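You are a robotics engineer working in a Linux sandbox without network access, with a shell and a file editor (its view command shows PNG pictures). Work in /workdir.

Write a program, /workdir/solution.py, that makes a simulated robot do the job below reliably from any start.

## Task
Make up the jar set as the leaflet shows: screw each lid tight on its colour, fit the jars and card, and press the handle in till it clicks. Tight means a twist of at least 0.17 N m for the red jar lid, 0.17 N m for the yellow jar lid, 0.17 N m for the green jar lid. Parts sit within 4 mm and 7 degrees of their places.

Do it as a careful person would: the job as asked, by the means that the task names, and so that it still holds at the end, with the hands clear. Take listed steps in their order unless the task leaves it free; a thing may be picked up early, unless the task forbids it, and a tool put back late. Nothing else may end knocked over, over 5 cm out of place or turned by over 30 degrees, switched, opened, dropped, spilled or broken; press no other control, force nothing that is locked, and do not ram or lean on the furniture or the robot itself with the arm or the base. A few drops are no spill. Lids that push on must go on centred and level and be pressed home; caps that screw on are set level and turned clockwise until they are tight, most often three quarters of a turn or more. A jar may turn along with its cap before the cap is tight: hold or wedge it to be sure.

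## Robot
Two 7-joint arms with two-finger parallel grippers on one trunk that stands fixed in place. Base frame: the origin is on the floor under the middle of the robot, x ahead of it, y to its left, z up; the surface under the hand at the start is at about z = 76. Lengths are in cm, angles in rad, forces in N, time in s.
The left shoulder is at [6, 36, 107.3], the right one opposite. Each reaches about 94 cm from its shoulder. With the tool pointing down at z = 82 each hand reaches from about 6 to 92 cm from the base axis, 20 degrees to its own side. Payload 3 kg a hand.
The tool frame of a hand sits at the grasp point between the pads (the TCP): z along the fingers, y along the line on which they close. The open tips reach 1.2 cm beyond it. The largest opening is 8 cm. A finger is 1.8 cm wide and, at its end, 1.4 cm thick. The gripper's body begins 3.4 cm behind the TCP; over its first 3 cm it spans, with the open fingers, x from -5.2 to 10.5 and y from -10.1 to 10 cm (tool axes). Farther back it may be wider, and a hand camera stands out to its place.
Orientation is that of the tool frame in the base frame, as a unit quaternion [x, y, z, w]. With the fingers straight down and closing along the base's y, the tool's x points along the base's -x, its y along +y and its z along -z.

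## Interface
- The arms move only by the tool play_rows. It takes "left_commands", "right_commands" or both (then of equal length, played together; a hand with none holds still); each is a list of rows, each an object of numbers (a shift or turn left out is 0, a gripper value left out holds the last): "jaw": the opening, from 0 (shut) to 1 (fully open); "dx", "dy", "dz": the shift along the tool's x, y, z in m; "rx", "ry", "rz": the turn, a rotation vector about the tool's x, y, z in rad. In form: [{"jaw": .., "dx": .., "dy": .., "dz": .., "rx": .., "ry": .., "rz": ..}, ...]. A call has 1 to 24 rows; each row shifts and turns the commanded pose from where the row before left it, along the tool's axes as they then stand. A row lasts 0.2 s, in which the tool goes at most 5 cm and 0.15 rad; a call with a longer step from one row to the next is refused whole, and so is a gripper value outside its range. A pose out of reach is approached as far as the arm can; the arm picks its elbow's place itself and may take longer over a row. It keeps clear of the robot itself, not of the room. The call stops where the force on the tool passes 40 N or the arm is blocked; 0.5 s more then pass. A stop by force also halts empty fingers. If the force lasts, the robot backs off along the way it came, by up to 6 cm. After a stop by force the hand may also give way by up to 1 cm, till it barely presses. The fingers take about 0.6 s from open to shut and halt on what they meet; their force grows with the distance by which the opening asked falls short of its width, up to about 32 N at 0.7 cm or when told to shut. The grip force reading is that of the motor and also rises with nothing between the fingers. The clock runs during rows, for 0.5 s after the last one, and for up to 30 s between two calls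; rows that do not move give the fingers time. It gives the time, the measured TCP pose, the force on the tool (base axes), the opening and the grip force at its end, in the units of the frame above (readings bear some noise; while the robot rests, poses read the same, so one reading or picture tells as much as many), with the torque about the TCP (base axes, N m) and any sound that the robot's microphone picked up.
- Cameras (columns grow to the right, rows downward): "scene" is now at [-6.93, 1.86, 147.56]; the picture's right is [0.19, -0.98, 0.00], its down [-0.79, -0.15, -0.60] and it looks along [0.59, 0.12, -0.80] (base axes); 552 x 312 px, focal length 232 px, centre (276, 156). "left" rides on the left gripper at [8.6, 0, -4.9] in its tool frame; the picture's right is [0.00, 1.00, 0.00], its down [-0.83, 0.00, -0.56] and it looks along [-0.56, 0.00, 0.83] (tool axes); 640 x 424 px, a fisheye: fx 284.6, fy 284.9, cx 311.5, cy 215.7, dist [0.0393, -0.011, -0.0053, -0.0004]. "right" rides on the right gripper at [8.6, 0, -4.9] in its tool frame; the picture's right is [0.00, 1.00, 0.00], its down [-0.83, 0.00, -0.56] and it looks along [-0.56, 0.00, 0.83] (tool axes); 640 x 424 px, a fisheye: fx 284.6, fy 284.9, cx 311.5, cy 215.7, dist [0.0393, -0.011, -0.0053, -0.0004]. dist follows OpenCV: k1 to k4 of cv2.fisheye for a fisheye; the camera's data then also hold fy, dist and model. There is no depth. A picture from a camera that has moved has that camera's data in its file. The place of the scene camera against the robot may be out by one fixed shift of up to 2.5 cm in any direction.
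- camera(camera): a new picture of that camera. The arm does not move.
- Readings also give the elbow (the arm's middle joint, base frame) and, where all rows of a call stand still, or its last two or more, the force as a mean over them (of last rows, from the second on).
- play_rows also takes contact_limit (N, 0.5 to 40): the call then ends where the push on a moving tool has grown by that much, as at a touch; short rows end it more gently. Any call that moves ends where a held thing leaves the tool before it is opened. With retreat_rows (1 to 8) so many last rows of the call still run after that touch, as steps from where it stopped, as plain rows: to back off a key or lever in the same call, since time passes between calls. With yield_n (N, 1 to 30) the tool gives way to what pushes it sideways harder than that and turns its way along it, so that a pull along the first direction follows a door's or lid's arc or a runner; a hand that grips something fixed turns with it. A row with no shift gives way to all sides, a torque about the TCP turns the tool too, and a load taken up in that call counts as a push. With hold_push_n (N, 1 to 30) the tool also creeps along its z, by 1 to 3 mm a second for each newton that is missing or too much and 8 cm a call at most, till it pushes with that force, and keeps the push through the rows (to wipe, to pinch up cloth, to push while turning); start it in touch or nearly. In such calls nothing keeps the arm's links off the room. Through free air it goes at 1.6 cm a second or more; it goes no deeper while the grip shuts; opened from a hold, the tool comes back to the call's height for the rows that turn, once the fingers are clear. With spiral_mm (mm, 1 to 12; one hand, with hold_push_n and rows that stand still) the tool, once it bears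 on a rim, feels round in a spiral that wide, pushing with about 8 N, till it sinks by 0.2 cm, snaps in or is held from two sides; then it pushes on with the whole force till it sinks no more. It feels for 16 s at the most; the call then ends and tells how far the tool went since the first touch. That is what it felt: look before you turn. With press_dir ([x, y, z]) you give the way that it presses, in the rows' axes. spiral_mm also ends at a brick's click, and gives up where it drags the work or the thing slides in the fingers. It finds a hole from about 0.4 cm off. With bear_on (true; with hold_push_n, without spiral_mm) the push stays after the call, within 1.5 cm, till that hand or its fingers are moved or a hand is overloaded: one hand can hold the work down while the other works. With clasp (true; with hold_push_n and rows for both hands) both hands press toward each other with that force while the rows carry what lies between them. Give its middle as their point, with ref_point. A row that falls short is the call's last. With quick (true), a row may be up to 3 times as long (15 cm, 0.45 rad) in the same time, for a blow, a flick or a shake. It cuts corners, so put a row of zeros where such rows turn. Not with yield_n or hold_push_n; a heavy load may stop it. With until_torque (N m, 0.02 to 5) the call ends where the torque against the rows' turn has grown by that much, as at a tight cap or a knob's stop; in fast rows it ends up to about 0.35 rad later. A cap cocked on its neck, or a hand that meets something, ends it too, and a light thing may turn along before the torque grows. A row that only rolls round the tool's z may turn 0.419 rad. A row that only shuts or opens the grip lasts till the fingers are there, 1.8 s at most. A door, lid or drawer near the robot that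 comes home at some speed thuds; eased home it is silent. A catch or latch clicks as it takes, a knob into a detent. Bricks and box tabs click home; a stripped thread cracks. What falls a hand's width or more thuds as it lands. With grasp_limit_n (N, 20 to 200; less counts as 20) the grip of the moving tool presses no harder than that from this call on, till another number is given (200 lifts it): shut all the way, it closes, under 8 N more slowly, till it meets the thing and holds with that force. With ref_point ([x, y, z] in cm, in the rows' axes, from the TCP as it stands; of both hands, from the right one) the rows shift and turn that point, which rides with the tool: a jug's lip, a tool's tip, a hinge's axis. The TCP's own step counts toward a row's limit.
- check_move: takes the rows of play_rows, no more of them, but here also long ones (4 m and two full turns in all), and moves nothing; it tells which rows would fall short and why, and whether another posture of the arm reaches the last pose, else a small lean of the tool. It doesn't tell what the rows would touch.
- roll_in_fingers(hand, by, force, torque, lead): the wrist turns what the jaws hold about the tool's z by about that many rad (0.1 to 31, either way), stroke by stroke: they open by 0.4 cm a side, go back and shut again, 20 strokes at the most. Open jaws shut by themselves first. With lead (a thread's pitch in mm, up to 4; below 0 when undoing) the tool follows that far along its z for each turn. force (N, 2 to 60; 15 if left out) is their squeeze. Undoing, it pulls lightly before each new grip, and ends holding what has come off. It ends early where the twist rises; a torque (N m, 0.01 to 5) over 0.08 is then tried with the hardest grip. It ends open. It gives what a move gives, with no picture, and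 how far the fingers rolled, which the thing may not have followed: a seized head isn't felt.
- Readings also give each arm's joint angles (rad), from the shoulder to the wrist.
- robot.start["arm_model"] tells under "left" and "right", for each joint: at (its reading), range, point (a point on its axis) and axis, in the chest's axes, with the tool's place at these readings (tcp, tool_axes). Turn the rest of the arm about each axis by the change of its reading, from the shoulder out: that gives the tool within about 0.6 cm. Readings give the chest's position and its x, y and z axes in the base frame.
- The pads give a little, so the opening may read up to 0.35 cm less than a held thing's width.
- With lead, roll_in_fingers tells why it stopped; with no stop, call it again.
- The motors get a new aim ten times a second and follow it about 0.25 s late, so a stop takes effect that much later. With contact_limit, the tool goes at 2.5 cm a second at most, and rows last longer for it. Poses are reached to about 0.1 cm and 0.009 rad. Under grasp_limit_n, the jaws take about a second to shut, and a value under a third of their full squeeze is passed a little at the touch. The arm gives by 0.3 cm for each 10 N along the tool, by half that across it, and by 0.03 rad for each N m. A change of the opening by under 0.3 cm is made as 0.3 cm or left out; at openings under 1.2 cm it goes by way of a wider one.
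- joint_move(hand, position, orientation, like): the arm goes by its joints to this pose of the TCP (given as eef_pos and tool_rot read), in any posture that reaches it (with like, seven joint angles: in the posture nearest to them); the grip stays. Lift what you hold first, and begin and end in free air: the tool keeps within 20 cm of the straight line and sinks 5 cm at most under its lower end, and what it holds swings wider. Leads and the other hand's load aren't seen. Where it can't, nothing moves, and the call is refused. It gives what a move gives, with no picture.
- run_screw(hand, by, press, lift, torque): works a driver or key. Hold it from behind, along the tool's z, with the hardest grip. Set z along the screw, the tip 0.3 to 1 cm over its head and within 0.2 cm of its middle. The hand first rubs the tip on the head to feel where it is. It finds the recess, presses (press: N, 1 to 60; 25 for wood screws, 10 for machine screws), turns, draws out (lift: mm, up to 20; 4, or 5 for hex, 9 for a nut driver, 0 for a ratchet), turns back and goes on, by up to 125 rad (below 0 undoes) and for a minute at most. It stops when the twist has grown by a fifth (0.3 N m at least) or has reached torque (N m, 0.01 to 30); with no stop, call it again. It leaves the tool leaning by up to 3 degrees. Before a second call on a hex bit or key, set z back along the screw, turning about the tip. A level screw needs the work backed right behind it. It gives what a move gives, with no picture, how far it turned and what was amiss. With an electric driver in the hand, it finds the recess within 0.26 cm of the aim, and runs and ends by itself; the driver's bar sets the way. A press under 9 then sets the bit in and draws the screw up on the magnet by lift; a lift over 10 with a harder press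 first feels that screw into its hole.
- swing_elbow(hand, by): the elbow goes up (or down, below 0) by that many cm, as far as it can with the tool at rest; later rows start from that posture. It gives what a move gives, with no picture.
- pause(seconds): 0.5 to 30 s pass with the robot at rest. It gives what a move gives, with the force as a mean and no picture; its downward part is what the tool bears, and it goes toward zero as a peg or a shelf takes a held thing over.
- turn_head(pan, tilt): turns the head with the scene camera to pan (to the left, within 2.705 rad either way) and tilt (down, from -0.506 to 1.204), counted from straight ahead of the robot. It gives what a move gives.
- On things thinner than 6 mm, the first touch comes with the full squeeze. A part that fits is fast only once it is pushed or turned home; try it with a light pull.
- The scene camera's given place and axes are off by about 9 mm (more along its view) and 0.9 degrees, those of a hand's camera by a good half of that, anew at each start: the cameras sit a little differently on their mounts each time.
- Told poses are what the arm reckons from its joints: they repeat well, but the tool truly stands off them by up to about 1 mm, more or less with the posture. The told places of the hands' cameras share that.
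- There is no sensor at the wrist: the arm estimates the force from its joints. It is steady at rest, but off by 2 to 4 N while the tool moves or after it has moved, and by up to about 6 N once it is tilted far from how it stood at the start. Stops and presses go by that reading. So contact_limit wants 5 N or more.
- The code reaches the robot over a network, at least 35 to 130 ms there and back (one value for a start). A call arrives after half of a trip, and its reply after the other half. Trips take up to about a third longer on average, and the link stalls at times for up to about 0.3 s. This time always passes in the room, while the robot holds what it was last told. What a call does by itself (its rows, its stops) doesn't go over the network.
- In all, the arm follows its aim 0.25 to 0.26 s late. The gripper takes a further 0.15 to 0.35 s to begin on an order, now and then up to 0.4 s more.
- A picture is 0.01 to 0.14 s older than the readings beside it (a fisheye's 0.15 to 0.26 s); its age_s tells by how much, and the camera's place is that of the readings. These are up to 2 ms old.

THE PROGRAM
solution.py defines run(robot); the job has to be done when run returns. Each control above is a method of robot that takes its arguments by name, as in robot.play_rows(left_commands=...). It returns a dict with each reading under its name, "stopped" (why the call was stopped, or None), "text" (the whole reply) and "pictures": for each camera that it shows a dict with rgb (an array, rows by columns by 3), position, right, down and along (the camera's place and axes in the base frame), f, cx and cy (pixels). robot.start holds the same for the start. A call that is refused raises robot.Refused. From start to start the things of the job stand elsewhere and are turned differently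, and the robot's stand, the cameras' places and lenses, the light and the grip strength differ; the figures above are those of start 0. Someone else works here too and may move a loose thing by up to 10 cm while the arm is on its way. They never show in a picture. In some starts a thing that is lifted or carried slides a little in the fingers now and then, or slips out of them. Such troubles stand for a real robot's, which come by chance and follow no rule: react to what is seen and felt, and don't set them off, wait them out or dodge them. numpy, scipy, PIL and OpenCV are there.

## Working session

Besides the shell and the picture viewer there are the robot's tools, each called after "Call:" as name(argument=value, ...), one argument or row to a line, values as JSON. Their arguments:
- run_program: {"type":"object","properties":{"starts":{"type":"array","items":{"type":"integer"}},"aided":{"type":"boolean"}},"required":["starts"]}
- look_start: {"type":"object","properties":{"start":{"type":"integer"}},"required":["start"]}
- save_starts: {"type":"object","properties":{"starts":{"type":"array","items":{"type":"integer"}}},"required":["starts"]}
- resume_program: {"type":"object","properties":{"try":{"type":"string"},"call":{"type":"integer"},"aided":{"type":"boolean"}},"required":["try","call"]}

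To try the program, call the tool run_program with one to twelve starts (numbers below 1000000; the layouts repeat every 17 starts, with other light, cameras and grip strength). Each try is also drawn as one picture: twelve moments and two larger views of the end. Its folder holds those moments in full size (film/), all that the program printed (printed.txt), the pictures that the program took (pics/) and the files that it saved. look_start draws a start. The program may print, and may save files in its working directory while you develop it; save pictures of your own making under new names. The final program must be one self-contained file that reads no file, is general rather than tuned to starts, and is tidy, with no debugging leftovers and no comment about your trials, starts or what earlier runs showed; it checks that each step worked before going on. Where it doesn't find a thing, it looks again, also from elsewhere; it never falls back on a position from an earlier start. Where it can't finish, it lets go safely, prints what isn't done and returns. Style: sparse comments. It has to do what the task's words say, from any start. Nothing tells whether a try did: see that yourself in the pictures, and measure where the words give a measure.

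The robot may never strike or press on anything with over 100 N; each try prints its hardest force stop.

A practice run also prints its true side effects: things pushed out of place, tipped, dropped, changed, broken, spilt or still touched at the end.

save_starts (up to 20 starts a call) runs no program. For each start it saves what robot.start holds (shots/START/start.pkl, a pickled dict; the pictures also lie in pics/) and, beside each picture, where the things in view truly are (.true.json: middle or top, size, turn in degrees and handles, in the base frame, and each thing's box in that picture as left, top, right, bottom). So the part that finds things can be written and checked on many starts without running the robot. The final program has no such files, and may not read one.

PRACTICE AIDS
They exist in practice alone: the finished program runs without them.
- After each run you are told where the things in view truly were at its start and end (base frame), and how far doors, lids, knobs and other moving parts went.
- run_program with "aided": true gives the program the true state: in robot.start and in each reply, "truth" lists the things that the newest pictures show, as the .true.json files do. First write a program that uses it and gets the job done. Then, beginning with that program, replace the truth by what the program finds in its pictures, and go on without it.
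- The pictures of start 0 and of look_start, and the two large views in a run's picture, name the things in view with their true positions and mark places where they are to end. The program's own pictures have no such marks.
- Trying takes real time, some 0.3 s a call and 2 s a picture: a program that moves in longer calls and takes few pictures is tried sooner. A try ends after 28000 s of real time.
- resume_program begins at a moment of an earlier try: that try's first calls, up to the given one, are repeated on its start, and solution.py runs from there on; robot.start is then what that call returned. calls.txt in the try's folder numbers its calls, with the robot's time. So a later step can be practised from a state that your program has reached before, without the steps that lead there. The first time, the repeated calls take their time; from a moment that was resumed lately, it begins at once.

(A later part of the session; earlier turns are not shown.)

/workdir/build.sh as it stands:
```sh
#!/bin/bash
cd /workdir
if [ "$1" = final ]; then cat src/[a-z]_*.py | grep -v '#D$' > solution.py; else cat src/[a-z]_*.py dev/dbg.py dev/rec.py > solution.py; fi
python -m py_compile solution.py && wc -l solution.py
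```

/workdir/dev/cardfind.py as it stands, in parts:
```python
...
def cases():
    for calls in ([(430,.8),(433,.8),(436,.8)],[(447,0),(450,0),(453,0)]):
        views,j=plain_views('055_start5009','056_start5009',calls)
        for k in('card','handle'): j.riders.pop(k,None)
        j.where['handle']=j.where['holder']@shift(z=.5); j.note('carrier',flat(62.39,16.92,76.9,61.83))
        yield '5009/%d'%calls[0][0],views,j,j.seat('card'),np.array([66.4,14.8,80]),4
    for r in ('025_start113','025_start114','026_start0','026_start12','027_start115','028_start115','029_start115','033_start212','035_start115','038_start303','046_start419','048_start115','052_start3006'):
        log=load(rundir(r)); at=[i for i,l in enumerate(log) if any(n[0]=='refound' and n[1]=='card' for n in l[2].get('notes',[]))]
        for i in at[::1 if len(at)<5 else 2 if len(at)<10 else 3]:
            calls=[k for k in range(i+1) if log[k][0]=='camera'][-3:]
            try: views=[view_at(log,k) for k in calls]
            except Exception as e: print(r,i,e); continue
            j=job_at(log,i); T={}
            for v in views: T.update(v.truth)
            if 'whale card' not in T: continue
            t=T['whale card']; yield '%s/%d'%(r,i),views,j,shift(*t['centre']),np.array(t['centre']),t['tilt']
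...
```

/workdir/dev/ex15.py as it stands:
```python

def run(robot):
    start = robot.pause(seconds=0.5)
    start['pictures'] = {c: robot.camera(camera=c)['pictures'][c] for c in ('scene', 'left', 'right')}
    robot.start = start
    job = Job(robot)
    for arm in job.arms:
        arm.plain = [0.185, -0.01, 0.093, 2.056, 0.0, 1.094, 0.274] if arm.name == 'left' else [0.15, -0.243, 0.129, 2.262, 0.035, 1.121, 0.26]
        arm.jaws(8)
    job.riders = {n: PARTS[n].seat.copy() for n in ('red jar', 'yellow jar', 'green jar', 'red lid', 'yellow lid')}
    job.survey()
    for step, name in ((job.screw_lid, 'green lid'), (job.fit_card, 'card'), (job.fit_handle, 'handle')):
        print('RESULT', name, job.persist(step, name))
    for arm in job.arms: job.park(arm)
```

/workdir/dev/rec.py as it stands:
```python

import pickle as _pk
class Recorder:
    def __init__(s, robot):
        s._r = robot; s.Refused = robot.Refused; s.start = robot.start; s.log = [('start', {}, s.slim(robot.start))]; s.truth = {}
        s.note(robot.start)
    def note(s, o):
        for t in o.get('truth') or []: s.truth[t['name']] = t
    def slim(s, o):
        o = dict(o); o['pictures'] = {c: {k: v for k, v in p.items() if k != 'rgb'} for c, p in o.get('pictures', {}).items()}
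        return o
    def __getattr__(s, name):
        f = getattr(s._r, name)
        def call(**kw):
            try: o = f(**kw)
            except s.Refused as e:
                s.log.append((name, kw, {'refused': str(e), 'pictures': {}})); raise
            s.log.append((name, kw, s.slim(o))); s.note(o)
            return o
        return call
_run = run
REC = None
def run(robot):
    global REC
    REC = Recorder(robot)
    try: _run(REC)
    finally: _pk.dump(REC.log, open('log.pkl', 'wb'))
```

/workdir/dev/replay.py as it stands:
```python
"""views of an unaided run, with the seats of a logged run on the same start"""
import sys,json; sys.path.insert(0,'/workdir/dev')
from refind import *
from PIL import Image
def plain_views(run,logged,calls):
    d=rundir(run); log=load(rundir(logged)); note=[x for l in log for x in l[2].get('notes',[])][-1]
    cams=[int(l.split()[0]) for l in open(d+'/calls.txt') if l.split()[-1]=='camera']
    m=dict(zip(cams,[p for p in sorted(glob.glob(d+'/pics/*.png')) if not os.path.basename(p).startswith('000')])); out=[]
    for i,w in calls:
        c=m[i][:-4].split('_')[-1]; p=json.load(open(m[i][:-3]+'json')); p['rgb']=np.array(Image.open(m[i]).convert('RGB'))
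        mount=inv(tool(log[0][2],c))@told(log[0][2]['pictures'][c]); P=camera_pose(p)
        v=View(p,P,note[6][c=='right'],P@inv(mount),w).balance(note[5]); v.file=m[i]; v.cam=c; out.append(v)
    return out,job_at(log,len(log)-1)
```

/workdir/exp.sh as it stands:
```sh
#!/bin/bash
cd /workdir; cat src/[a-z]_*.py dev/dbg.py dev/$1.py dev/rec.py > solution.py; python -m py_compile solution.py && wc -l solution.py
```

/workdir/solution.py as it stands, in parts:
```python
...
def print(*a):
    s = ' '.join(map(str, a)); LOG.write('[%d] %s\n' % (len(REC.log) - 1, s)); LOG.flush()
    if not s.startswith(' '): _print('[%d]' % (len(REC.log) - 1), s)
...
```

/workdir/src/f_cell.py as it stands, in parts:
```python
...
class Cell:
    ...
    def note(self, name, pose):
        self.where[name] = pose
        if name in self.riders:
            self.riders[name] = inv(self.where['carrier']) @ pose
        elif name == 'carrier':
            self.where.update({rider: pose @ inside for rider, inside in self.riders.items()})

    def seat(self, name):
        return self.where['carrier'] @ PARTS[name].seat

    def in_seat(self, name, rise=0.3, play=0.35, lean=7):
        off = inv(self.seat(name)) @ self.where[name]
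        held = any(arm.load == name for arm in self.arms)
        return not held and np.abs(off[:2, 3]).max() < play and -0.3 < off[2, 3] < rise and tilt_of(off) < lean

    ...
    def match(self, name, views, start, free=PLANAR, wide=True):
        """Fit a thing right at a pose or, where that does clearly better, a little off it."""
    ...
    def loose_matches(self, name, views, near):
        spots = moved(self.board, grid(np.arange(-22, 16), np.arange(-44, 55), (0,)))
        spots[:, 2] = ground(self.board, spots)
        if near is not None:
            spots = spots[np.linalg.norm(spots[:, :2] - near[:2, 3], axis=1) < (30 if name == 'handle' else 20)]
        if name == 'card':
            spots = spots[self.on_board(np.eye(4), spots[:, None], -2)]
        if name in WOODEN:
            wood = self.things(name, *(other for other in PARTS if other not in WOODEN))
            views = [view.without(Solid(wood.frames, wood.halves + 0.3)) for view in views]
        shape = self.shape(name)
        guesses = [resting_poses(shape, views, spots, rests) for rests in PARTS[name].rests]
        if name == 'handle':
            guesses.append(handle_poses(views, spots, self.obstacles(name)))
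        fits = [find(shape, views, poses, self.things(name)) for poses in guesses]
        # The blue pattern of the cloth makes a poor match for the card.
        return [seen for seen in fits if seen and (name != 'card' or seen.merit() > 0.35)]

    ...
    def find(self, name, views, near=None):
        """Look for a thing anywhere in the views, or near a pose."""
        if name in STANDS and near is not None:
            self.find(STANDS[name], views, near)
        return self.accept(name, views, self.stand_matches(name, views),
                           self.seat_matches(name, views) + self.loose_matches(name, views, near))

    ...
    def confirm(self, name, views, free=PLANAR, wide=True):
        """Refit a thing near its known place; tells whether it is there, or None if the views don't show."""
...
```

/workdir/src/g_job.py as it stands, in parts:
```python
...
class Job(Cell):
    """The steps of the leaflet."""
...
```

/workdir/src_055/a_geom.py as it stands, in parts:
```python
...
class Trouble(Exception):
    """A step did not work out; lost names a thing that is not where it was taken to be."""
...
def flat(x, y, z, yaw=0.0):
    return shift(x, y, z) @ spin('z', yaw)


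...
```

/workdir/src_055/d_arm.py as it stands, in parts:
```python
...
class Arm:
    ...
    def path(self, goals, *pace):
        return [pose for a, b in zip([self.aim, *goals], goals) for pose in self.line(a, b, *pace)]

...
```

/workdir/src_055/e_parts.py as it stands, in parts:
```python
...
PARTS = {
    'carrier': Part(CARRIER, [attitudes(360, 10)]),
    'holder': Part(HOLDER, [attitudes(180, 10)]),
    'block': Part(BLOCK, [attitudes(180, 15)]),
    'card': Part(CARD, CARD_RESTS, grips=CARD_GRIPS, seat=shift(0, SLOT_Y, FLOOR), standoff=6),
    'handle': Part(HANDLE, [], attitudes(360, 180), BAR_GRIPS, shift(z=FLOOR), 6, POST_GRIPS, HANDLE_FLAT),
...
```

Call:
run_program(
  starts=[6000,6001,6002,6003,6004,6005,6006,6007,6008,6009,6010,6012],
  aided=true,
)

```text
start 6000: the program ran to its end; ended at 704 s after 488 calls; force stops 0; side effects: none; picture: runs/057_start6000/film.png
truly, at the start (base frame, cm): wooden jar carrier middle [66.9, 8.0, 78.4], turned -175.0 degrees; red sweet jar middle [55.2, 46.0, 80.5], turned -81.0 degrees; yellow sweet jar middle [74.1, 45.6, 80.5], turned 55.0 degrees; green sweet jar middle [66.6, 49.1, 80.5], turned -180.0 degrees; whale card middle [75.2, -8.7, 79.7], turned -90.0 degrees; red jar lid middle [49.4, 2.4, 77.3], turned 71.0 degrees; yellow jar lid middle [58.6, 18.1, 77.7], turned -123.0 degrees; green jar lid middle [54.1, -5.6, 77.7], turned -64.0 degrees; carrying handle middle [66.7, -20.2, 83.8], turned 0.0 degrees; handle holder middle [66.7, -20.2, 77.9], turned 0.0 degrees; beige work board middle [65.7, 12.3, 76.4], turned -90.0 degrees; slotted block middle [75.2, -8.7, 77.7], turned -90.0 degrees
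truly, at the end (base frame, cm): wooden jar carrier middle [64.1, 4.0, 78.4], turned -180.0 degrees; red sweet jar middle [70.6, 3.1, 81.3], turned 179.0 degrees; yellow sweet jar middle [64.0, 3.0, 81.3], turned 90.0 degrees; green sweet jar middle [57.5, 3.0, 81.3], turned 177.0 degrees; whale card middle [64.0, 7.6, 80.0], turned -180.0 degrees; red jar lid middle [70.6, 3.1, 84.5], turned 34.0 degrees; yellow jar lid middle [64.0, 3.0, 84.5], turned -136.0 degrees; green jar lid middle [57.5, 3.0, 84.5], turned -133.0 degrees; carrying handle middle [64.1, 3.0, 84.1], turned 0.0 degrees
truly, parts that move: upper blank right front tab turns from 90 (shut) to 0 (open) degrees: -0 at the start, -0 to -0 on the way, -0 at the end; upper blank right wall turns from 90 (shut) to 0 (open) degrees: 0 at the start, 0 to 0 on the way, 0 at the end; lower blank right front tab turns from 90 (shut) to 0 (open) degrees: -0 at the start, -0 to -0 on the way, -0 at the end; upper blank front wall turns from 90 (shut) to 0 (open) degrees: 0 at the start, 0 to 0 on the way, 0 at the end
[488] The set is made up.

start 6001: the program ran to its end; ended at 686 s after 465 calls; force stops 0; side effects: none; picture: runs/057_start6001/film.png
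truly, at the start (base frame, cm): wooden jar carrier middle [53.3, 7.9, 78.4], turned -90.0 degrees; red sweet jar middle [52.3, 28.0, 80.5], turned -107.0 degrees; yellow sweet jar middle [42.7, 1.1, 80.5], turned 119.0 degrees; green sweet jar middle [36.5, 39.6, 80.5], turned -97.0 degrees; whale card middle [59.8, -13.1, 79.7], turned -90.0 degrees; red jar lid middle [52.0, -12.6, 77.7], turned 91.0 degrees; yellow jar lid middle [41.6, 9.5, 77.7], turned 118.0 degrees; green jar lid middle [34.5, -5.5, 77.4], turned 179.0 degrees; carrying handle middle [51.3, -24.6, 83.8], turned 0.0 degrees; gift with a red bow middle [76.0, 35.7, 85.9], turned -89.0 degrees; handle holder middle [51.3, -24.6, 77.9], turned 0.0 degrees; leaflet middle [76.5, -0.9, 89.3], turned -89.0 degrees; maroon gift middle [76.1, 35.9, 79.2], turned -91.0 degrees; slotted block middle [59.8, -13.1, 77.7], turned -90.0 degrees; beige work board middle [50.3, 7.9, 76.4], turned -90.0 degrees; gift with a pink bow middle [95.3, 35.5, 85.9], turned -91.0 degrees
truly, at the end (base frame, cm): wooden jar carrier middle [54.7, 8.2, 78.4], turned -106.0 degrees; red sweet jar middle [57.3, 14.3, 81.3], turned -107.0 degrees; yellow sweet jar middle [55.5, 7.9, 81.3], turned 72.0 degrees; green sweet jar middle [53.8, 1.6, 81.3], turned 162.0 degrees; whale card middle [51.3, 9.2, 80.0], turned -106.0 degrees; red jar lid middle [57.3, 14.3, 84.5], turned -20.0 degrees; yellow jar lid middle [55.5, 7.9, 84.5], turned 1.0 degrees; green jar lid middle [53.8, 1.6, 84.5], turned 62.0 degrees; carrying handle middle [55.6, 7.9, 84.1], turned 74.0 degrees; handle holder middle [51.4, -24.8, 77.9], turned 0.0 degrees
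[465] The set is made up.

start 6002: the program ran to its end; ended at 700 s after 485 calls; force stops 0; side effects: none; picture: runs/057_start6002/film.png
truly, at the start (base frame, cm): wooden jar carrier middle [67.8, 21.8, 78.4], turned -179.0 degrees; red sweet jar middle [80.7, 44.9, 80.5], turned 110.0 degrees; yellow sweet jar middle [72.0, 4.4, 80.5], turned 155.0 degrees; green sweet jar middle [82.1, 34.8, 80.5], turned -31.0 degrees; whale card middle [80.0, -10.0, 79.7], turned -90.0 degrees; red jar lid middle [55.1, -13.2, 77.5], turned 148.0 degrees; yellow jar lid middle [58.2, -1.1, 77.7], turned -179.0 degrees; green jar lid middle [54.5, 10.2, 77.4], turned -57.0 degrees; carrying handle middle [71.5, -21.5, 83.8], turned 0.0 degrees; beige work board middle [70.5, 11.0, 76.4], turned -90.0 degrees; handle holder middle [71.5, -21.5, 77.9], turned 0.0 degrees
truly, at the end (base frame, cm): wooden jar carrier middle [67.2, 9.7, 78.4], turned -138.0 degrees; red sweet jar middle [72.7, 13.4, 81.3], turned 131.0 degrees; yellow sweet jar middle [67.8, 9.0, 81.3], turned -134.0 degrees; green sweet jar middle [62.8, 4.6, 81.3], turned 39.0 degrees; whale card middle [64.8, 12.5, 80.0], turned -138.0 degrees; red jar lid middle [72.7, 13.4, 84.5], turned 160.0 degrees; yellow jar lid middle [67.8, 9.0, 84.5], turned 160.0 degrees; green jar lid middle [62.8, 4.6, 84.5], turned -93.0 degrees; carrying handle middle [67.8, 9.0, 84.1], turned 42.0 degrees
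truly, parts that move: upper blank right front tab turns from 90 (shut) to 0 (open) degrees: -0 at the start, -0 to -0 on the way, -0 at the end; upper blank right wall turns from 90 (shut) to 0 (open) degrees: 0 at the start, 0 to 0 on the way, 0 at the end; upper blank front wall turns from 90 (shut) to 0 (open) degrees: 0 at the start, 0 to 0 on the way, 0 at the end; lower blank right front tab turns from 90 (shut) to 0 (open) degrees: -0 at the start, -0 to -0 on the way, -0 at the end
[82] green jar: the fingers closed to 0.0 cm
[485] The set is made up.

start 6003: the program ran to its end; ended at 716 s after 487 calls; force stops 0; side effects: none; picture: runs/057_start6003/film.png
truly, at the start (base frame, cm): wooden jar carrier middle [68.7, 9.3, 78.4], turned -90.0 degrees; red sweet jar middle [66.9, 33.0, 80.5], turned -155.0 degrees; yellow sweet jar middle [52.9, 27.6, 80.5], turned -63.0 degrees; green sweet jar middle [76.5, 33.9, 80.5], turned -63.0 degrees; whale card middle [75.1, -11.7, 79.7], turned -90.0 degrees; red jar lid middle [57.1, 3.5, 77.7], turned -50.0 degrees; yellow jar lid middle [49.4, 2.7, 77.3], turned -6.0 degrees; green jar lid middle [50.3, -14.9, 77.5], turned -86.0 degrees; carrying handle middle [66.6, -23.2, 83.8], turned 0.0 degrees; beige work board middle [65.6, 9.3, 76.4], turned -90.0 degrees; handle holder middle [66.6, -23.2, 77.9], turned 0.0 degrees; slotted block middle [75.1, -11.7, 77.7], turned -90.0 degrees; gift with a red bow middle [91.0, 40.7, 85.9], turned -89.0 degrees; leaflet middle [91.8, 4.8, 89.3], turned -89.0 degrees
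truly, at the end (base frame, cm): wooden jar carrier middle [68.7, 9.6, 78.4], turned -95.0 degrees; red sweet jar middle [70.2, 16.1, 81.3], turned 173.0 degrees; yellow sweet jar middle [69.6, 9.5, 81.3], turned -96.0 degrees; green sweet jar middle [69.1, 3.0, 81.3], turned 173.0 degrees; whale card middle [65.0, 9.8, 80.0], turned -95.0 degrees; red jar lid middle [70.2, 16.1, 84.5], turned -165.0 degrees; yellow jar lid middle [69.6, 9.5, 84.5], turned -102.0 degrees; green jar lid middle [69.1, 3.0, 84.5], turned 164.0 degrees; carrying handle middle [69.6, 9.5, 84.1], turned 85.0 degrees
[35] red jar: the red jar is not where it was seen
[487] The set is made up.

start 6004: the program ran to its end; ended at 667 s after 460 calls; force stops 0; side effects: none; picture: runs/057_start6004/film.png
truly, at the start (base frame, cm): wooden jar carrier middle [46.0, 17.8, 78.4], turned 167.0 degrees; red sweet jar middle [37.4, 40.8, 80.5], turned 87.0 degrees; yellow sweet jar middle [42.4, 33.2, 80.5], turned 75.0 degrees; green sweet jar middle [57.9, 40.2, 80.5], turned 50.0 degrees; whale card middle [59.1, -3.7, 79.7], turned -90.0 degrees; red jar lid middle [34.3, 1.4, 77.5], turned 42.0 degrees; yellow jar lid middle [55.7, 29.3, 77.7], turned 32.0 degrees; green jar lid middle [46.7, -0.2, 77.7], turned -101.0 degrees; carrying handle middle [50.5, -15.1, 83.8], turned 0.0 degrees; handle holder middle [50.5, -15.1, 77.9], turned 0.0 degrees; beige work board middle [49.8, 17.4, 76.4], turned -90.0 degrees; slotted block middle [59.1, -3.7, 77.7], turned -90.0 degrees; gift with a red bow middle [76.0, 45.7, 85.9], turned -89.0 degrees
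truly, at the end (base frame, cm): wooden jar carrier middle [46.2, 17.9, 78.4], turned 161.0 degrees; red sweet jar middle [52.1, 14.9, 81.3], turned 69.0 degrees; yellow sweet jar middle [45.8, 17.0, 81.3], turned 69.0 degrees; green sweet jar middle [39.6, 19.1, 81.3], turned -21.0 degrees; whale card middle [47.4, 21.2, 80.0], turned 161.0 degrees; red jar lid middle [52.1, 14.9, 84.5], turned 1.0 degrees; yellow jar lid middle [45.8, 17.0, 84.5], turned -70.0 degrees; green jar lid middle [39.6, 19.1, 84.5], turned 178.0 degrees; carrying handle middle [45.9, 17.0, 84.1], turned -19.0 degrees; beige work board middle [49.8, 17.4, 76.4], turned -90.0 degrees
truly, parts that move: upper blank right front tab turns from 90 (shut) to 0 (open) degrees: -0 at the start, -0 to -0 on the way, -0 at the end
[460] The set is made up.

start 6005: the program ran to its end; ended at 695 s after 485 calls; force stops 0; side effects: none; picture: runs/057_start6005/film.png
truly, at the start (base frame, cm): wooden jar carrier middle [68.1, 15.6, 78.4], turned -89.0 degrees; red sweet jar middle [64.4, 45.6, 80.5], turned 16.0 degrees; yellow sweet jar middle [52.0, 9.7, 80.5], turned 101.0 degrees; green sweet jar middle [53.6, 25.9, 80.5], turned 74.0 degrees; whale card middle [74.9, -5.2, 79.7], turned -89.0 degrees; red jar lid middle [53.4, -9.0, 77.7], turned 98.0 degrees; yellow jar lid middle [68.5, -1.9, 77.7], turned 13.0 degrees; green jar lid middle [59.2, -1.4, 77.7], turned -71.0 degrees; carrying handle middle [66.6, -16.9, 83.8], turned 1.0 degrees; handle holder middle [66.6, -16.9, 77.9], turned 1.0 degrees; beige work board middle [65.0, 15.6, 76.4], turned -89.0 degrees; slotted block middle [74.9, -5.2, 77.7], turned -89.0 degrees
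truly, at the end (base frame, cm): wooden jar carrier middle [68.3, 15.4, 78.4], turned -103.0 degrees; red sweet jar middle [70.8, 21.6, 81.3], turned -16.0 degrees; yellow sweet jar middle [69.2, 15.2, 81.3], turned 75.0 degrees; green sweet jar middle [67.7, 8.8, 81.3], turned 75.0 degrees; whale card middle [64.9, 16.3, 80.0], turned -103.0 degrees; red jar lid middle [70.8, 21.6, 84.5], turned 34.0 degrees; yellow jar lid middle [69.2, 15.2, 84.5], turned -99.0 degrees; green jar lid middle [67.7, 8.8, 84.5], turned -144.0 degrees; carrying handle middle [69.3, 15.2, 84.1], turned 77.0 degrees
truly, parts that move: upper blank right front tab turns from 90 (shut) to 0 (open) degrees: -0 at the start, -0 to -0 on the way, -0 at the end
[83] green jar: it slipped from the fingers
[485] The set is made up.

start 6006: the program ran to its end; ended at 717 s after 493 calls; force stops 0; side effects: none; picture: runs/057_start6006/film.png
truly, at the start (base frame, cm): wooden jar carrier middle [69.9, 17.0, 78.4], turned -5.0 degrees; red sweet jar middle [60.8, 58.9, 78.5], turned -156.0 degrees; yellow sweet jar middle [62.8, 29.3, 80.5], turned 36.0 degrees; green sweet jar middle [76.9, 34.2, 80.5], turned -138.0 degrees; whale card middle [80.0, -5.0, 79.7], turned -90.0 degrees; red jar lid middle [60.0, 5.4, 77.7], turned 175.0 degrees; yellow jar lid middle [68.9, 0.0, 77.7], turned 36.0 degrees; green jar lid middle [54.5, -8.4, 77.4], turned 35.0 degrees; carrying handle middle [71.5, -16.5, 83.8], turned 0.0 degrees; handle holder middle [71.5, -16.5, 77.9], turned 0.0 degrees; slotted block middle [80.0, -5.0, 77.7], turned -90.0 degrees; beige work board middle [70.5, 16.0, 76.4], turned -90.0 degrees
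truly, at the end (base frame, cm): wooden jar carrier middle [67.3, 13.0, 78.4], turned -10.0 degrees; red sweet jar middle [61.0, 15.2, 81.3], turned 77.0 degrees; yellow sweet jar middle [67.4, 13.9, 81.3], turned 79.0 degrees; green sweet jar middle [74.0, 12.8, 81.3], turned 168.0 degrees; whale card middle [66.7, 9.4, 80.0], turned -10.0 degrees; red jar lid middle [61.0, 15.2, 84.5], turned 95.0 degrees; yellow jar lid middle [67.4, 13.9, 84.5], turned -39.0 degrees; green jar lid middle [74.0, 12.8, 84.5], turned -26.0 degrees; carrying handle middle [67.4, 13.9, 84.1], turned -10.0 degrees
truly, parts that move: upper blank right front tab turns from 90 (shut) to 0 (open) degrees: -0 at the start, -0 to -0 on the way, -0 at the end
[493] The set is made up.

start 6007: the program ran to its end; ended at 655 s after 459 calls; force stops 0; side effects: none; picture: runs/057_start6007/film.png
truly, at the start (base frame, cm): wooden jar carrier middle [51.0, 10.4, 78.4], turned -11.0 degrees; red sweet jar middle [54.2, 30.3, 80.5], turned -97.0 degrees; yellow sweet jar middle [64.4, 35.2, 80.5], turned 125.0 degrees; green sweet jar middle [60.8, 49.9, 80.5], turned -168.0 degrees; whale card middle [64.7, -7.9, 79.7], turned -90.0 degrees; red jar lid middle [46.1, -12.2, 77.7], turned 92.0 degrees; yellow jar lid middle [39.4, -2.4, 77.4], turned -66.0 degrees; green jar lid middle [51.7, -0.9, 77.7], turned 87.0 degrees; carrying handle middle [56.1, -19.3, 83.8], turned 0.0 degrees; handle holder middle [56.1, -19.3, 77.9], turned 0.0 degrees; slotted block middle [64.7, -7.9, 77.7], turned -90.0 degrees; beige work board middle [55.3, 13.2, 76.4], turned -90.0 degrees; leaflet middle [82.5, 5.8, 89.3], turned -91.0 degrees; gift with a red bow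 middle [81.0, 40.7, 85.9], turned -89.0 degrees
truly, at the end (base frame, cm): wooden jar carrier middle [50.8, 10.4, 78.4], turned -15.0 degrees; red sweet jar middle [44.6, 13.1, 81.3], turned -107.0 degrees; yellow sweet jar middle [51.0, 11.4, 81.3], turned 71.0 degrees; green sweet jar middle [57.4, 9.6, 81.3], turned 166.0 degrees; whale card middle [49.8, 6.9, 80.0], turned -15.0 degrees; red jar lid middle [44.6, 13.1, 84.5], turned 118.0 degrees; yellow jar lid middle [51.0, 11.4, 84.5], turned -129.0 degrees; green jar lid middle [57.4, 9.6, 84.5], turned -13.0 degrees; carrying handle middle [51.0, 11.4, 84.1], turned -15.0 degrees; handle holder middle [56.2, -19.4, 77.9], turned 0.0 degrees
truly, parts that move: upper blank right front tab turns from 90 (shut) to 0 (open) degrees: -0 at the start, -0 to -0 on the way, -0 at the end; lower blank right front tab turns from 90 (shut) to 0 (open) degrees: -0 at the start, -0 to -0 on the way, -0 at the end; upper blank front wall turns from 90 (shut) to 0 (open) degrees: 0 at the start, 0 to 0 on the way, 0 at the end; upper blank right wall turns from 90 (shut) to 0 (open) degrees: 0 at the start, 0 to 0 on the way, 0 at the end
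[459] The set is made up.

start 6008: the program ran to its end; ended at 749 s after 482 calls; force stops 0; side effects: none; picture: runs/057_start6008/film.png
truly, at the start (base frame, cm): wooden jar carrier middle [56.3, 13.9, 78.4], turned 90.0 degrees; red sweet jar middle [52.8, 40.8, 80.5], turned -45.0 degrees; yellow sweet jar middle [38.7, 22.8, 80.1], turned -117.0 degrees; green sweet jar middle [43.2, 35.3, 80.5], turned -37.0 degrees; whale card middle [65.0, -15.0, 79.7], turned -90.0 degrees; red jar lid middle [55.6, -15.0, 77.7], turned 26.0 degrees; yellow jar lid middle [41.7, 12.3, 77.7], turned 132.0 degrees; green jar lid middle [47.2, -1.4, 77.7], turned -167.0 degrees; carrying handle middle [56.5, -26.5, 83.8], turned 0.0 degrees; gift with a red bow middle [81.0, 35.7, 85.9], turned -89.0 degrees; handle holder middle [56.5, -26.5, 77.9], turned 0.0 degrees; maroon gift middle [81.1, 35.9, 79.2], turned -91.0 degrees; slotted block middle [65.0, -15.0, 77.7], turned -90.0 degrees; beige work board middle [55.5, 6.0, 76.4], turned -90.0 degrees; leaflet middle [82.1, 2.8, 89.3], turned -92.0 degrees
truly, at the end (base frame, cm): wooden jar carrier middle [56.8, 21.6, 78.4], turned 61.0 degrees; red sweet jar middle [52.7, 16.3, 81.3], turned -121.0 degrees; yellow sweet jar middle [56.0, 22.1, 81.3], turned -125.0 degrees; green sweet jar middle [59.2, 27.9, 81.3], turned -121.0 degrees; whale card middle [59.8, 20.0, 80.0], turned 61.0 degrees; red jar lid middle [52.7, 16.3, 84.5], turned -91.0 degrees; yellow jar lid middle [56.0, 22.1, 84.5], turned 10.0 degrees; green jar lid middle [59.2, 27.9, 84.5], turned 121.0 degrees; carrying handle middle [56.0, 22.1, 84.1], turned 60.0 degrees; handle holder middle [56.6, -26.5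, 77.9], turned 0.0 degrees
truly, parts that move: upper blank right front tab turns from 90 (shut) to 0 (open) degrees: -0 at the start, -0 to -0 on the way, -0 at the end; lower blank right front tab turns from 90 (shut) to 0 (open) degrees: -0 at the start, -0 to -0 on the way, -0 at the end
[482] The set is made up.

start 6009: the program ran to its end; ended at 651 s after 463 calls; force stops 0; side effects: none; picture: runs/057_start6009/film.png
truly, at the start (base frame, cm): wooden jar carrier middle [73.0, 4.7, 78.4], turned -90.0 degrees; red sweet jar middle [69.9, 37.7, 80.5], turned 18.0 degrees; yellow sweet jar middle [75.5, 25.5, 80.5], turned 175.0 degrees; green sweet jar middle [63.5, 16.7, 80.5], turned -85.0 degrees; whale card middle [79.4, -16.3, 79.7], turned -90.0 degrees; red jar lid middle [56.7, -19.9, 77.7], turned 1.0 degrees; yellow jar lid middle [56.3, 4.3, 77.7], turned 113.0 degrees; green jar lid middle [62.5, -7.5, 77.7], turned 91.0 degrees; carrying handle middle [70.9, -27.8, 83.8], turned 0.0 degrees; handle holder middle [70.9, -27.8, 77.9], turned 0.0 degrees; beige work board middle [69.9, 4.7, 76.4], turned -90.0 degrees; slotted block middle [79.4, -16.3, 77.7], turned -90.0 degrees; gift with a red bow middle [96.0, 35.7, 85.9], turned -89.0 degrees
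truly, at the end (base frame, cm): wooden jar carrier middle [72.9, 5.0, 78.4], turned -100.0 degrees; red sweet jar middle [75.0, 11.3, 81.3], turned -12.0 degrees; yellow sweet jar middle [73.8, 4.9, 81.3], turned 78.0 degrees; green sweet jar middle [72.7, -1.7, 81.3], turned -103.0 degrees; whale card middle [69.4, 5.7, 80.0], turned -100.0 degrees; red jar lid middle [75.0, 11.3, 84.5], turned -65.0 degrees; yellow jar lid middle [73.8, 4.9, 84.5], turned 19.0 degrees; green jar lid middle [72.7, -1.7, 84.5], turned 53.0 degrees; carrying handle middle [73.9, 4.8, 84.1], turned 80.0 degrees
truly, parts that move: upper blank right front tab turns from 90 (shut) to 0 (open) degrees: -0 at the start, -0 to -0 on the way, -0 at the end
[463] The set is made up.

start 6010: the program ran to its end; ended at 700 s after 474 calls; force stops 0; side effects: none; picture: runs/057_start6010/film.png
truly, at the start (base frame, cm): wooden jar carrier middle [73.4, 6.2, 78.4], turned -91.0 degrees; red sweet jar middle [59.0, 13.0, 80.5], turned 8.0 degrees; yellow sweet jar middle [59.0, 39.2, 80.5], turned -65.0 degrees; green sweet jar middle [82.0, 39.1, 80.5], turned -157.0 degrees; whale card middle [79.6, -14.9, 79.7], turned -91.0 degrees; red jar lid middle [54.6, -1.6, 77.4], turned 18.0 degrees; yellow jar lid middle [64.6, -1.4, 77.7], turned 97.0 degrees; green jar lid middle [60.9, -12.9, 77.7], turned -125.0 degrees; carrying handle middle [71.0, -26.3, 83.8], turned -1.0 degrees; handle holder middle [71.0, -26.3, 77.9], turned -1.0 degrees; slotted block middle [79.6, -14.9, 77.7], turned -91.0 degrees
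truly, at the end (base frame, cm): wooden jar carrier middle [71.5, 6.3, 78.4], turned -94.0 degrees; red sweet jar middle [72.8, 12.8, 81.3], turned -9.0 degrees; yellow sweet jar middle [72.4, 6.3, 81.3], turned -95.0 degrees; green sweet jar middle [72.0, -0.4, 81.3], turned 85.0 degrees; whale card middle [68.0, 6.5, 80.0], turned -94.0 degrees; red jar lid middle [72.8, 12.8, 84.5], turned -96.0 degrees; yellow jar lid middle [72.4, 6.3, 84.5], turned -32.0 degrees; green jar lid middle [72.0, -0.4, 84.5], turned 149.0 degrees; carrying handle middle [72.4, 6.2, 84.1], turned 86.0 degrees
truly, parts that move: upper blank front wall turns from 90 (shut) to 0 (open) degrees: 0 at the start, 0 to 0 on the way, 0 at the end; upper blank right front tab turns from 90 (shut) to 0 (open) degrees: -0 at the start, -0 to -0 on the way, -0 at the end; lower blank right front tab turns from 90 (shut) to 0 (open) degrees: -0 at the start, -0 to -0 on the way, -0 at the end
[474] The set is made up.

start 6012: the program ran to its end; ended at 755 s after 518 calls; force stops 0; side effects: none; picture: runs/057_start6012/film.png
truly, at the start (base frame, cm): wooden jar carrier middle [66.0, 20.5, 78.4], turned 66.0 degrees; red sweet jar middle [63.3, 37.7, 80.5], turned -166.0 degrees; yellow sweet jar middle [64.6, 47.9, 80.5], turned 6.0 degrees; green sweet jar middle [47.5, 25.4, 80.5], turned 165.0 degrees; whale card middle [70.0, -10.0, 79.7], turned -90.0 degrees; red jar lid middle [62.2, -1.9, 77.7], turned -32.0 degrees; yellow jar lid middle [52.9, 1.9, 77.7], turned 161.0 degrees; green jar lid middle [44.6, -8.6, 77.4], turned 14.0 degrees; carrying handle middle [61.5, -21.5, 83.8], turned 0.0 degrees; handle holder middle [61.5, -21.5, 77.9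], turned 0.0 degrees; slotted block middle [70.0, -10.0, 77.7], turned -90.0 degrees; gift with a red bow middle [86.0, 40.7, 85.9], turned -89.0 degrees; beige work board middle [60.5, 11.0, 76.4], turned -90.0 degrees; leaflet middle [86.9, 3.9, 89.3], turned -91.0 degrees
truly, at the end (base frame, cm): wooden jar carrier middle [62.7, 16.9, 78.4], turned 54.0 degrees; red sweet jar middle [58.0, 12.2, 81.3], turned 142.0 degrees; yellow sweet jar middle [61.8, 17.5, 81.3], turned -37.0 degrees; green sweet jar middle [65.8, 22.8, 81.3], turned 141.0 degrees; whale card middle [65.6, 14.8, 80.0], turned 54.0 degrees; red jar lid middle [58.0, 12.2, 84.5], turned -139.0 degrees; yellow jar lid middle [61.8, 17.5, 84.5], turned 76.0 degrees; green jar lid middle [65.8, 22.8, 84.5], turned -15.0 degrees; carrying handle middle [61.9, 17.5, 84.1], turned 54.0 degrees
truly, parts that move: upper blank right front tab turns from 90 (shut) to 0 (open) degrees: -0 at the start, -0 to -0 on the way, -0 at the end
[83] green jar: it slipped from the fingers
[105] green jar: it slipped from the fingers
[518] The set is made up.
```

```bash
cd /workdir && python dev/brief.py 057_start6002 057_start6005 057_start6012 | cut -c1-220; sed -n '/^\[7[0-9]\]/,/^\[10[0-9]\]/p' runs/057_start6002/debug.txt | cut -c1-150 | head -30
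```

```text
== 057_start6002
   [32] red jar L 1.4 g0 -0.19
   [54] yellow jar L 1.1 g0 0.02
   [76] green jar L 2.1 g11 !![82] green jar: the fingers closed to 0.0 cm!! <refound green jar (-0.02 -0.02 0.05 0.5 0.0)>
   [97] green jar L 1.1 g0 0.03
   [119] red lid L 1.3 g0 -0.08 tight@464 F11 max-early 0.12 [0.10 0.00 0.22 0.35 0.44 0.44 0.35]
   [213] yellow lid L 1.3 g0 -0.07 tight@459 F14 max-early 0.22 [0.10 0.19 0.24 0.22 0.19 0.62 0.95]
   [310] green lid L 1.7 g0 -0.09 tight@459 F13 max-early 0.21 [0.04 0.17 0.25 0.24 0.33 0.26 0.86] <drag 0.0 left [ 0. -12.] -310>
   [420] card R 3.1 g12 0.49
   [457] handle R 1.9 g0 0.11 <pressed 15 0.00 heard: snap> !![485] The set is made up.!!
== 057_start6005
   [32] red jar L 1.2 g0 0.01
   [54] yellow jar L 1.0 g0 -0.05
   [76] green jar L 1.1 g0 !![83] green jar: it slipped from the fingers!! <refound green jar (-0.03 -0.06 0.05 1.2 0.0)>
   [98] green jar L 1.1 g0 -0.00
   [120] red lid L 0.9 g0 -0.05 tight@463 F10 max-early 0.15 [0.10 0.15 0.24 0.23 0.71 0.67 0.64]
   [218] yellow lid L 1.0 g0 -0.03 tight@461 F10 max-early 0.15 [0.14 0.20 0.30 0.27 0.36 0.93 0.89]
   [317] green lid L 1.0 g0 -0.08 tight@464 F9 max-early 0.12 [0.18 0.30 0.33 0.29 0.30 0.59 0.55]
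   [419] card R 2.8 g12 0.49
   [456] handle L 3.7 g2 0.12 <pressed 15 0.12> <pressed 25 -0.01 heard: snap> !![485] The set is made up.!!
== 057_start6012
   [32] red jar L 1.2 g0 0.01
   [54] yellow jar L 1.1 g0 -0.16
   [76] green jar L 1.0 g0 !![83] green jar: it slipped from the fingers!! <refound green jar (-0.02 0.15 0.05 1.0 0.0)>
   [98] green jar L 1.2 g0 !![105] green jar: it slipped from the fingers!! <refound green jar (-0.02 0.07 0.05 1.2 0.0)>
   [120] green jar L 1.2 g0 -0.21
   [142] red lid L 0.9 g0 -0.03 tight@466 F9 max-early 0.15 [-0.06 0.09 0.11 0.04 0.45 0.60 0.51]
   [241] yellow lid L 0.9 g0 -0.07 tight@459 F10 max-early 0.08 [0.11 0.18 0.17 0.15 0.26 0.49 0.43] <drag -0.1 left [-3. -4.] 0>
   [351] green lid L 1.0 g0 -0.03 tight@466 F10 max-early 0.07 [-0.21 -0.13 0.07 0.08 0.40 0.39 0.47]
   [450] card L 3.6 g8 0.41
   [488] handle R 2.2 g1 0.16 <pressed 15 0.05 heard: snap> !![518] The set is made up.!!
[75]    confirm carrier was (-0.10 0.02 -0.00 0.5 0.0) fit (-0.08 -0.02 -0.00 0.7 0.0) sh 0.80 n 74 lk 0.68
[75]    refit red jar was (-0.14 -0.11 0.05 -0.2 0.0) fit (-0.12 -0.02 0.05 0.5 0.0) sh 0.83 n 10 lk 0.00
[75]    confirm yellow jar was (0.02 0.01 0.05 1.5 0.0) fit (0.02 0.01 0.05 1.0 0.0) sh 1.00 n 24 lk 0.80
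[76]    way green jar left 2.1 grip 11 twist 29 80
[79]    confirm green jar was (-0.08 0.01 0.05 0.3 0.0) fit (-0.12 0.01 0.05 0.2 0.0) sh 1.00 n 12 lk 0.86
[82] green jar: the fingers closed to 0.0 cm
[96]    confirm green jar was (-17.40 -22.33 0.85 29.7 0.0) fit (-18.00 -21.25 0.79 29.4 7.2) sh 0.38 n 15 lk 0.08
[96]    confirm green jar was (-17.40 -22.33 1.45 29.7 0.0) fit (-18.43 -22.17 1.46 30.0 2.7) sh 0.31 n 12 lk 0.12
[96]    refound green jar was (-0.02 -0.02 0.05 0.5 0.0)
[97]    way green jar left 1.1 grip 0 twist 12 62
[100]    confirm green jar was (-0.02 -0.02 0.05 0.5 0.0) fit (0.00 0.00 0.05 0.4 0.0) sh 1.00 n 12 lk 0.61
```

```bash
cd /workdir && sed -i "s/# The blue pattern of the cloth makes a poor match for the card./# The cloth's blue pattern can pass for the whale, so a loose card has to match well./" src/f_cell.py && ./build.sh final && python - <<'EOF'
import ast,collections,re
src=open('solution.py').read(); t=ast.parse(src)
uses=collections.Counter()
for n in ast.walk(t):
    if isinstance(n,ast.Name) and isinstance(n.ctx,ast.Load): uses[n.id]+=1
    if isinstance(n,ast.Attribute) and isinstance(n.ctx,ast.Load): uses[n.attr]+=1
defs=set()
for n in ast.walk(t):
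    if isinstance(n,(ast.FunctionDef,ast.ClassDef)): defs.add(n.name)
    if isinstance(n,ast.Attribute) and isinstance(n.ctx,ast.Store): defs.add(n.attr)
for n in t.body:
    if isinstance(n,ast.Assign):
        for x in ast.walk(n):
            if isinstance(x,ast.Name) and isinstance(x.ctx,ast.Store): defs.add(x.id)
print('unused',[d for d in defs if not uses[d] and not d.startswith('__')])
for f in ast.walk(t):
    if isinstance(f,ast.FunctionDef):
        st={x.id for x in ast.walk(f) if isinstance(x,ast.Name) and isinstance(x.ctx,ast.Store)}|{a.arg for a in f.args.args}
        ld={x.id for x in ast.walk(f) if isinstance(x,ast.Name) and isinstance(x.ctx,ast.Load)}
        if st-ld-{'_','self'}: print(f.name,st-ld-{'_','self'})
print(max(map(len,src.splitlines()))); print([l.strip() for l in src.splitlines() if re.match(r'\s*# [^-]',l)])
EOF
grep -n "open(\|import\|truth\|start\b.*[0-9]\{3\}" solution.py
```

```text
1885 solution.py
unused ['run']
120
["# In the board's frame: what it rests on, the gifts and the leaflet behind it, and the space that loose things may fill.", "# The cloth's blue pattern can pass for the whale, so a loose card has to match well.", '# Once held, the handle hides the sockets.', '# Without the push, the jar turns back with its lid to the middle of its play.', '# Something may have been mistaken for something else: find it all anew.']
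5:import copy
6:import itertools
7:import math
9:import cv2
10:import numpy as np
11:from scipy.spatial.transform import Rotation
1074:        for height in np.arange(min(start[2, 3], goal[2, 3], 107), 108):
```

```bash
cd /workdir && cat > tmp/r2.py <<'EOF'
import sys; sys.path.insert(0,'/workdir/dev')
from replay import *
Job.find.__globals__['check']=lambda *a,**k:None
views,j=plain_views('055_start5009','056_start5009',[(430,.8),(433,.8),(436,.8)])
for k in('card','handle'): j.riders.pop(k,None)
j.note('carrier',flat(62.39,16.92,76.9,61.83))
for k in range(4):
    j.where['card']=j.seat('card'); print(j.find('card',views,j.seat('card')),j.in_seat('card'))
# blank pictures: nothing may crash, nothing may be found
for v in views: v.rgb[:]=150; v.maps={}
print([(n,j.find(n,views),j.find(n,views,flat(60,0,80))) for n in PARTS])
for v in views: v.clear[:]=0; v.maps={}
print([(n,j.find(n,views),j.confirm(n,views)) for n in PARTS])
EOF
python tmp/r2.py
```

```text
True True
True True
True True
True True
[('carrier', False, False), ('holder', False, False), ('block', False, False), ('card', False, False), ('handle', False, False), ('red jar', False, False), ('red lid', False, False), ('yellow jar', False, False), ('yellow lid', False, False), ('green jar', False, False), ('green lid', False, False)]
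[('carrier', False, None), ('holder', False, None), ('block', False, None), ('card', False, None), ('handle', False, None), ('red jar', False, None), ('red lid', False, None), ('yellow jar', False, None), ('yellow lid', False, None), ('green jar', False, None), ('green lid', False, None)]
```

```bash
cd /workdir && cp dev/ex15.py dev/ex16.py && cat >> dev/ex16.py <<'EOF'

_fit_card, COUNT = Job.fit_card, []
def fit_card(self, name):
    COUNT.append(1)
    if len(COUNT) <= 4: raise Trouble('forced')
    _fit_card(self, name)
Job.fit_card = fit_card
EOF
./exp.sh ex16
```

```text
1978 solution.py
```

Call:
resume_program(
  try="050_start2016",
  call=324,
  aided=true,
)

```text
start 2016: the program ran to its end; ended at 1012 s after 294 calls; force stops 0; side effects: none; picture: runs/058_start2016/film.png
truly, at the start (base frame, cm): wooden jar carrier middle [61.4, 6.4, 78.4], turned -180.0 degrees; red sweet jar middle [68.6, 28.7, 80.5], turned -157.0 degrees; yellow sweet jar middle [44.6, 28.6, 80.3], turned 143.0 degrees; green sweet jar middle [52.9, 47.2, 80.5], turned 164.0 degrees; whale card middle [70.0, -10.0, 79.7], turned -90.0 degrees; red jar lid middle [47.6, -5.9, 77.7], turned -39.0 degrees; yellow jar lid middle [43.9, 3.9, 77.3], turned 13.0 degrees; green jar lid middle [60.5, -12.5, 77.7], turned 35.0 degrees; carrying handle middle [61.5, -21.5, 83.8], turned 0.0 degrees; handle holder middle [61.5, -21.5, 77.9], turned 0.0 degrees; slotted block middle [70.0, -10.0, 77.7], turned -90.0 degrees; beige work board middle [60.5, 11.0, 76.4], turned -90.0 degrees; leaflet middle [87.5, 6.0, 89.3], turned -90.0 degrees
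truly, at the end (base frame, cm): wooden jar carrier middle [61.6, 6.4, 78.4], turned 179.0 degrees; red sweet jar middle [68.1, 5.4, 81.3], turned 177.0 degrees; yellow sweet jar middle [61.5, 5.4, 81.3], turned 87.0 degrees; green sweet jar middle [54.9, 5.5, 81.3], turned 177.0 degrees; whale card middle [61.6, 9.9, 80.0], turned -1.0 degrees; red jar lid middle [68.1, 5.4, 84.5], turned -11.0 degrees; yellow jar lid middle [61.5, 5.4, 84.5], turned -68.0 degrees; green jar lid middle [54.9, 5.5, 84.5], turned -106.0 degrees; carrying handle middle [61.6, 5.5, 84.1], turned -1.0 degrees
truly, parts that move: upper blank right front tab turns from 90 (shut) to 0 (open) degrees: -0 at the start, -0 to -0 on the way, -0 at the end; lower blank right front tab turns from 90 (shut) to 0 (open) degrees: -0 at the start, -0 to -0 on the way, -0 at the end
[136] RESULT green lid True
[136] card: forced
[136] card: forced
[136] card: forced
[136] card: forced
[181] card: it slipped from the fingers
[256] RESULT card True
[292] RESULT handle True
```

```bash
cd /workdir && rm -rf src_059 && cp -r src src_059 && ./build.sh final && md5sum solution.py
```

```text
1885 solution.py
53e34086f6bbceb51a1d90f9cbf8a2e2  solution.py
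```

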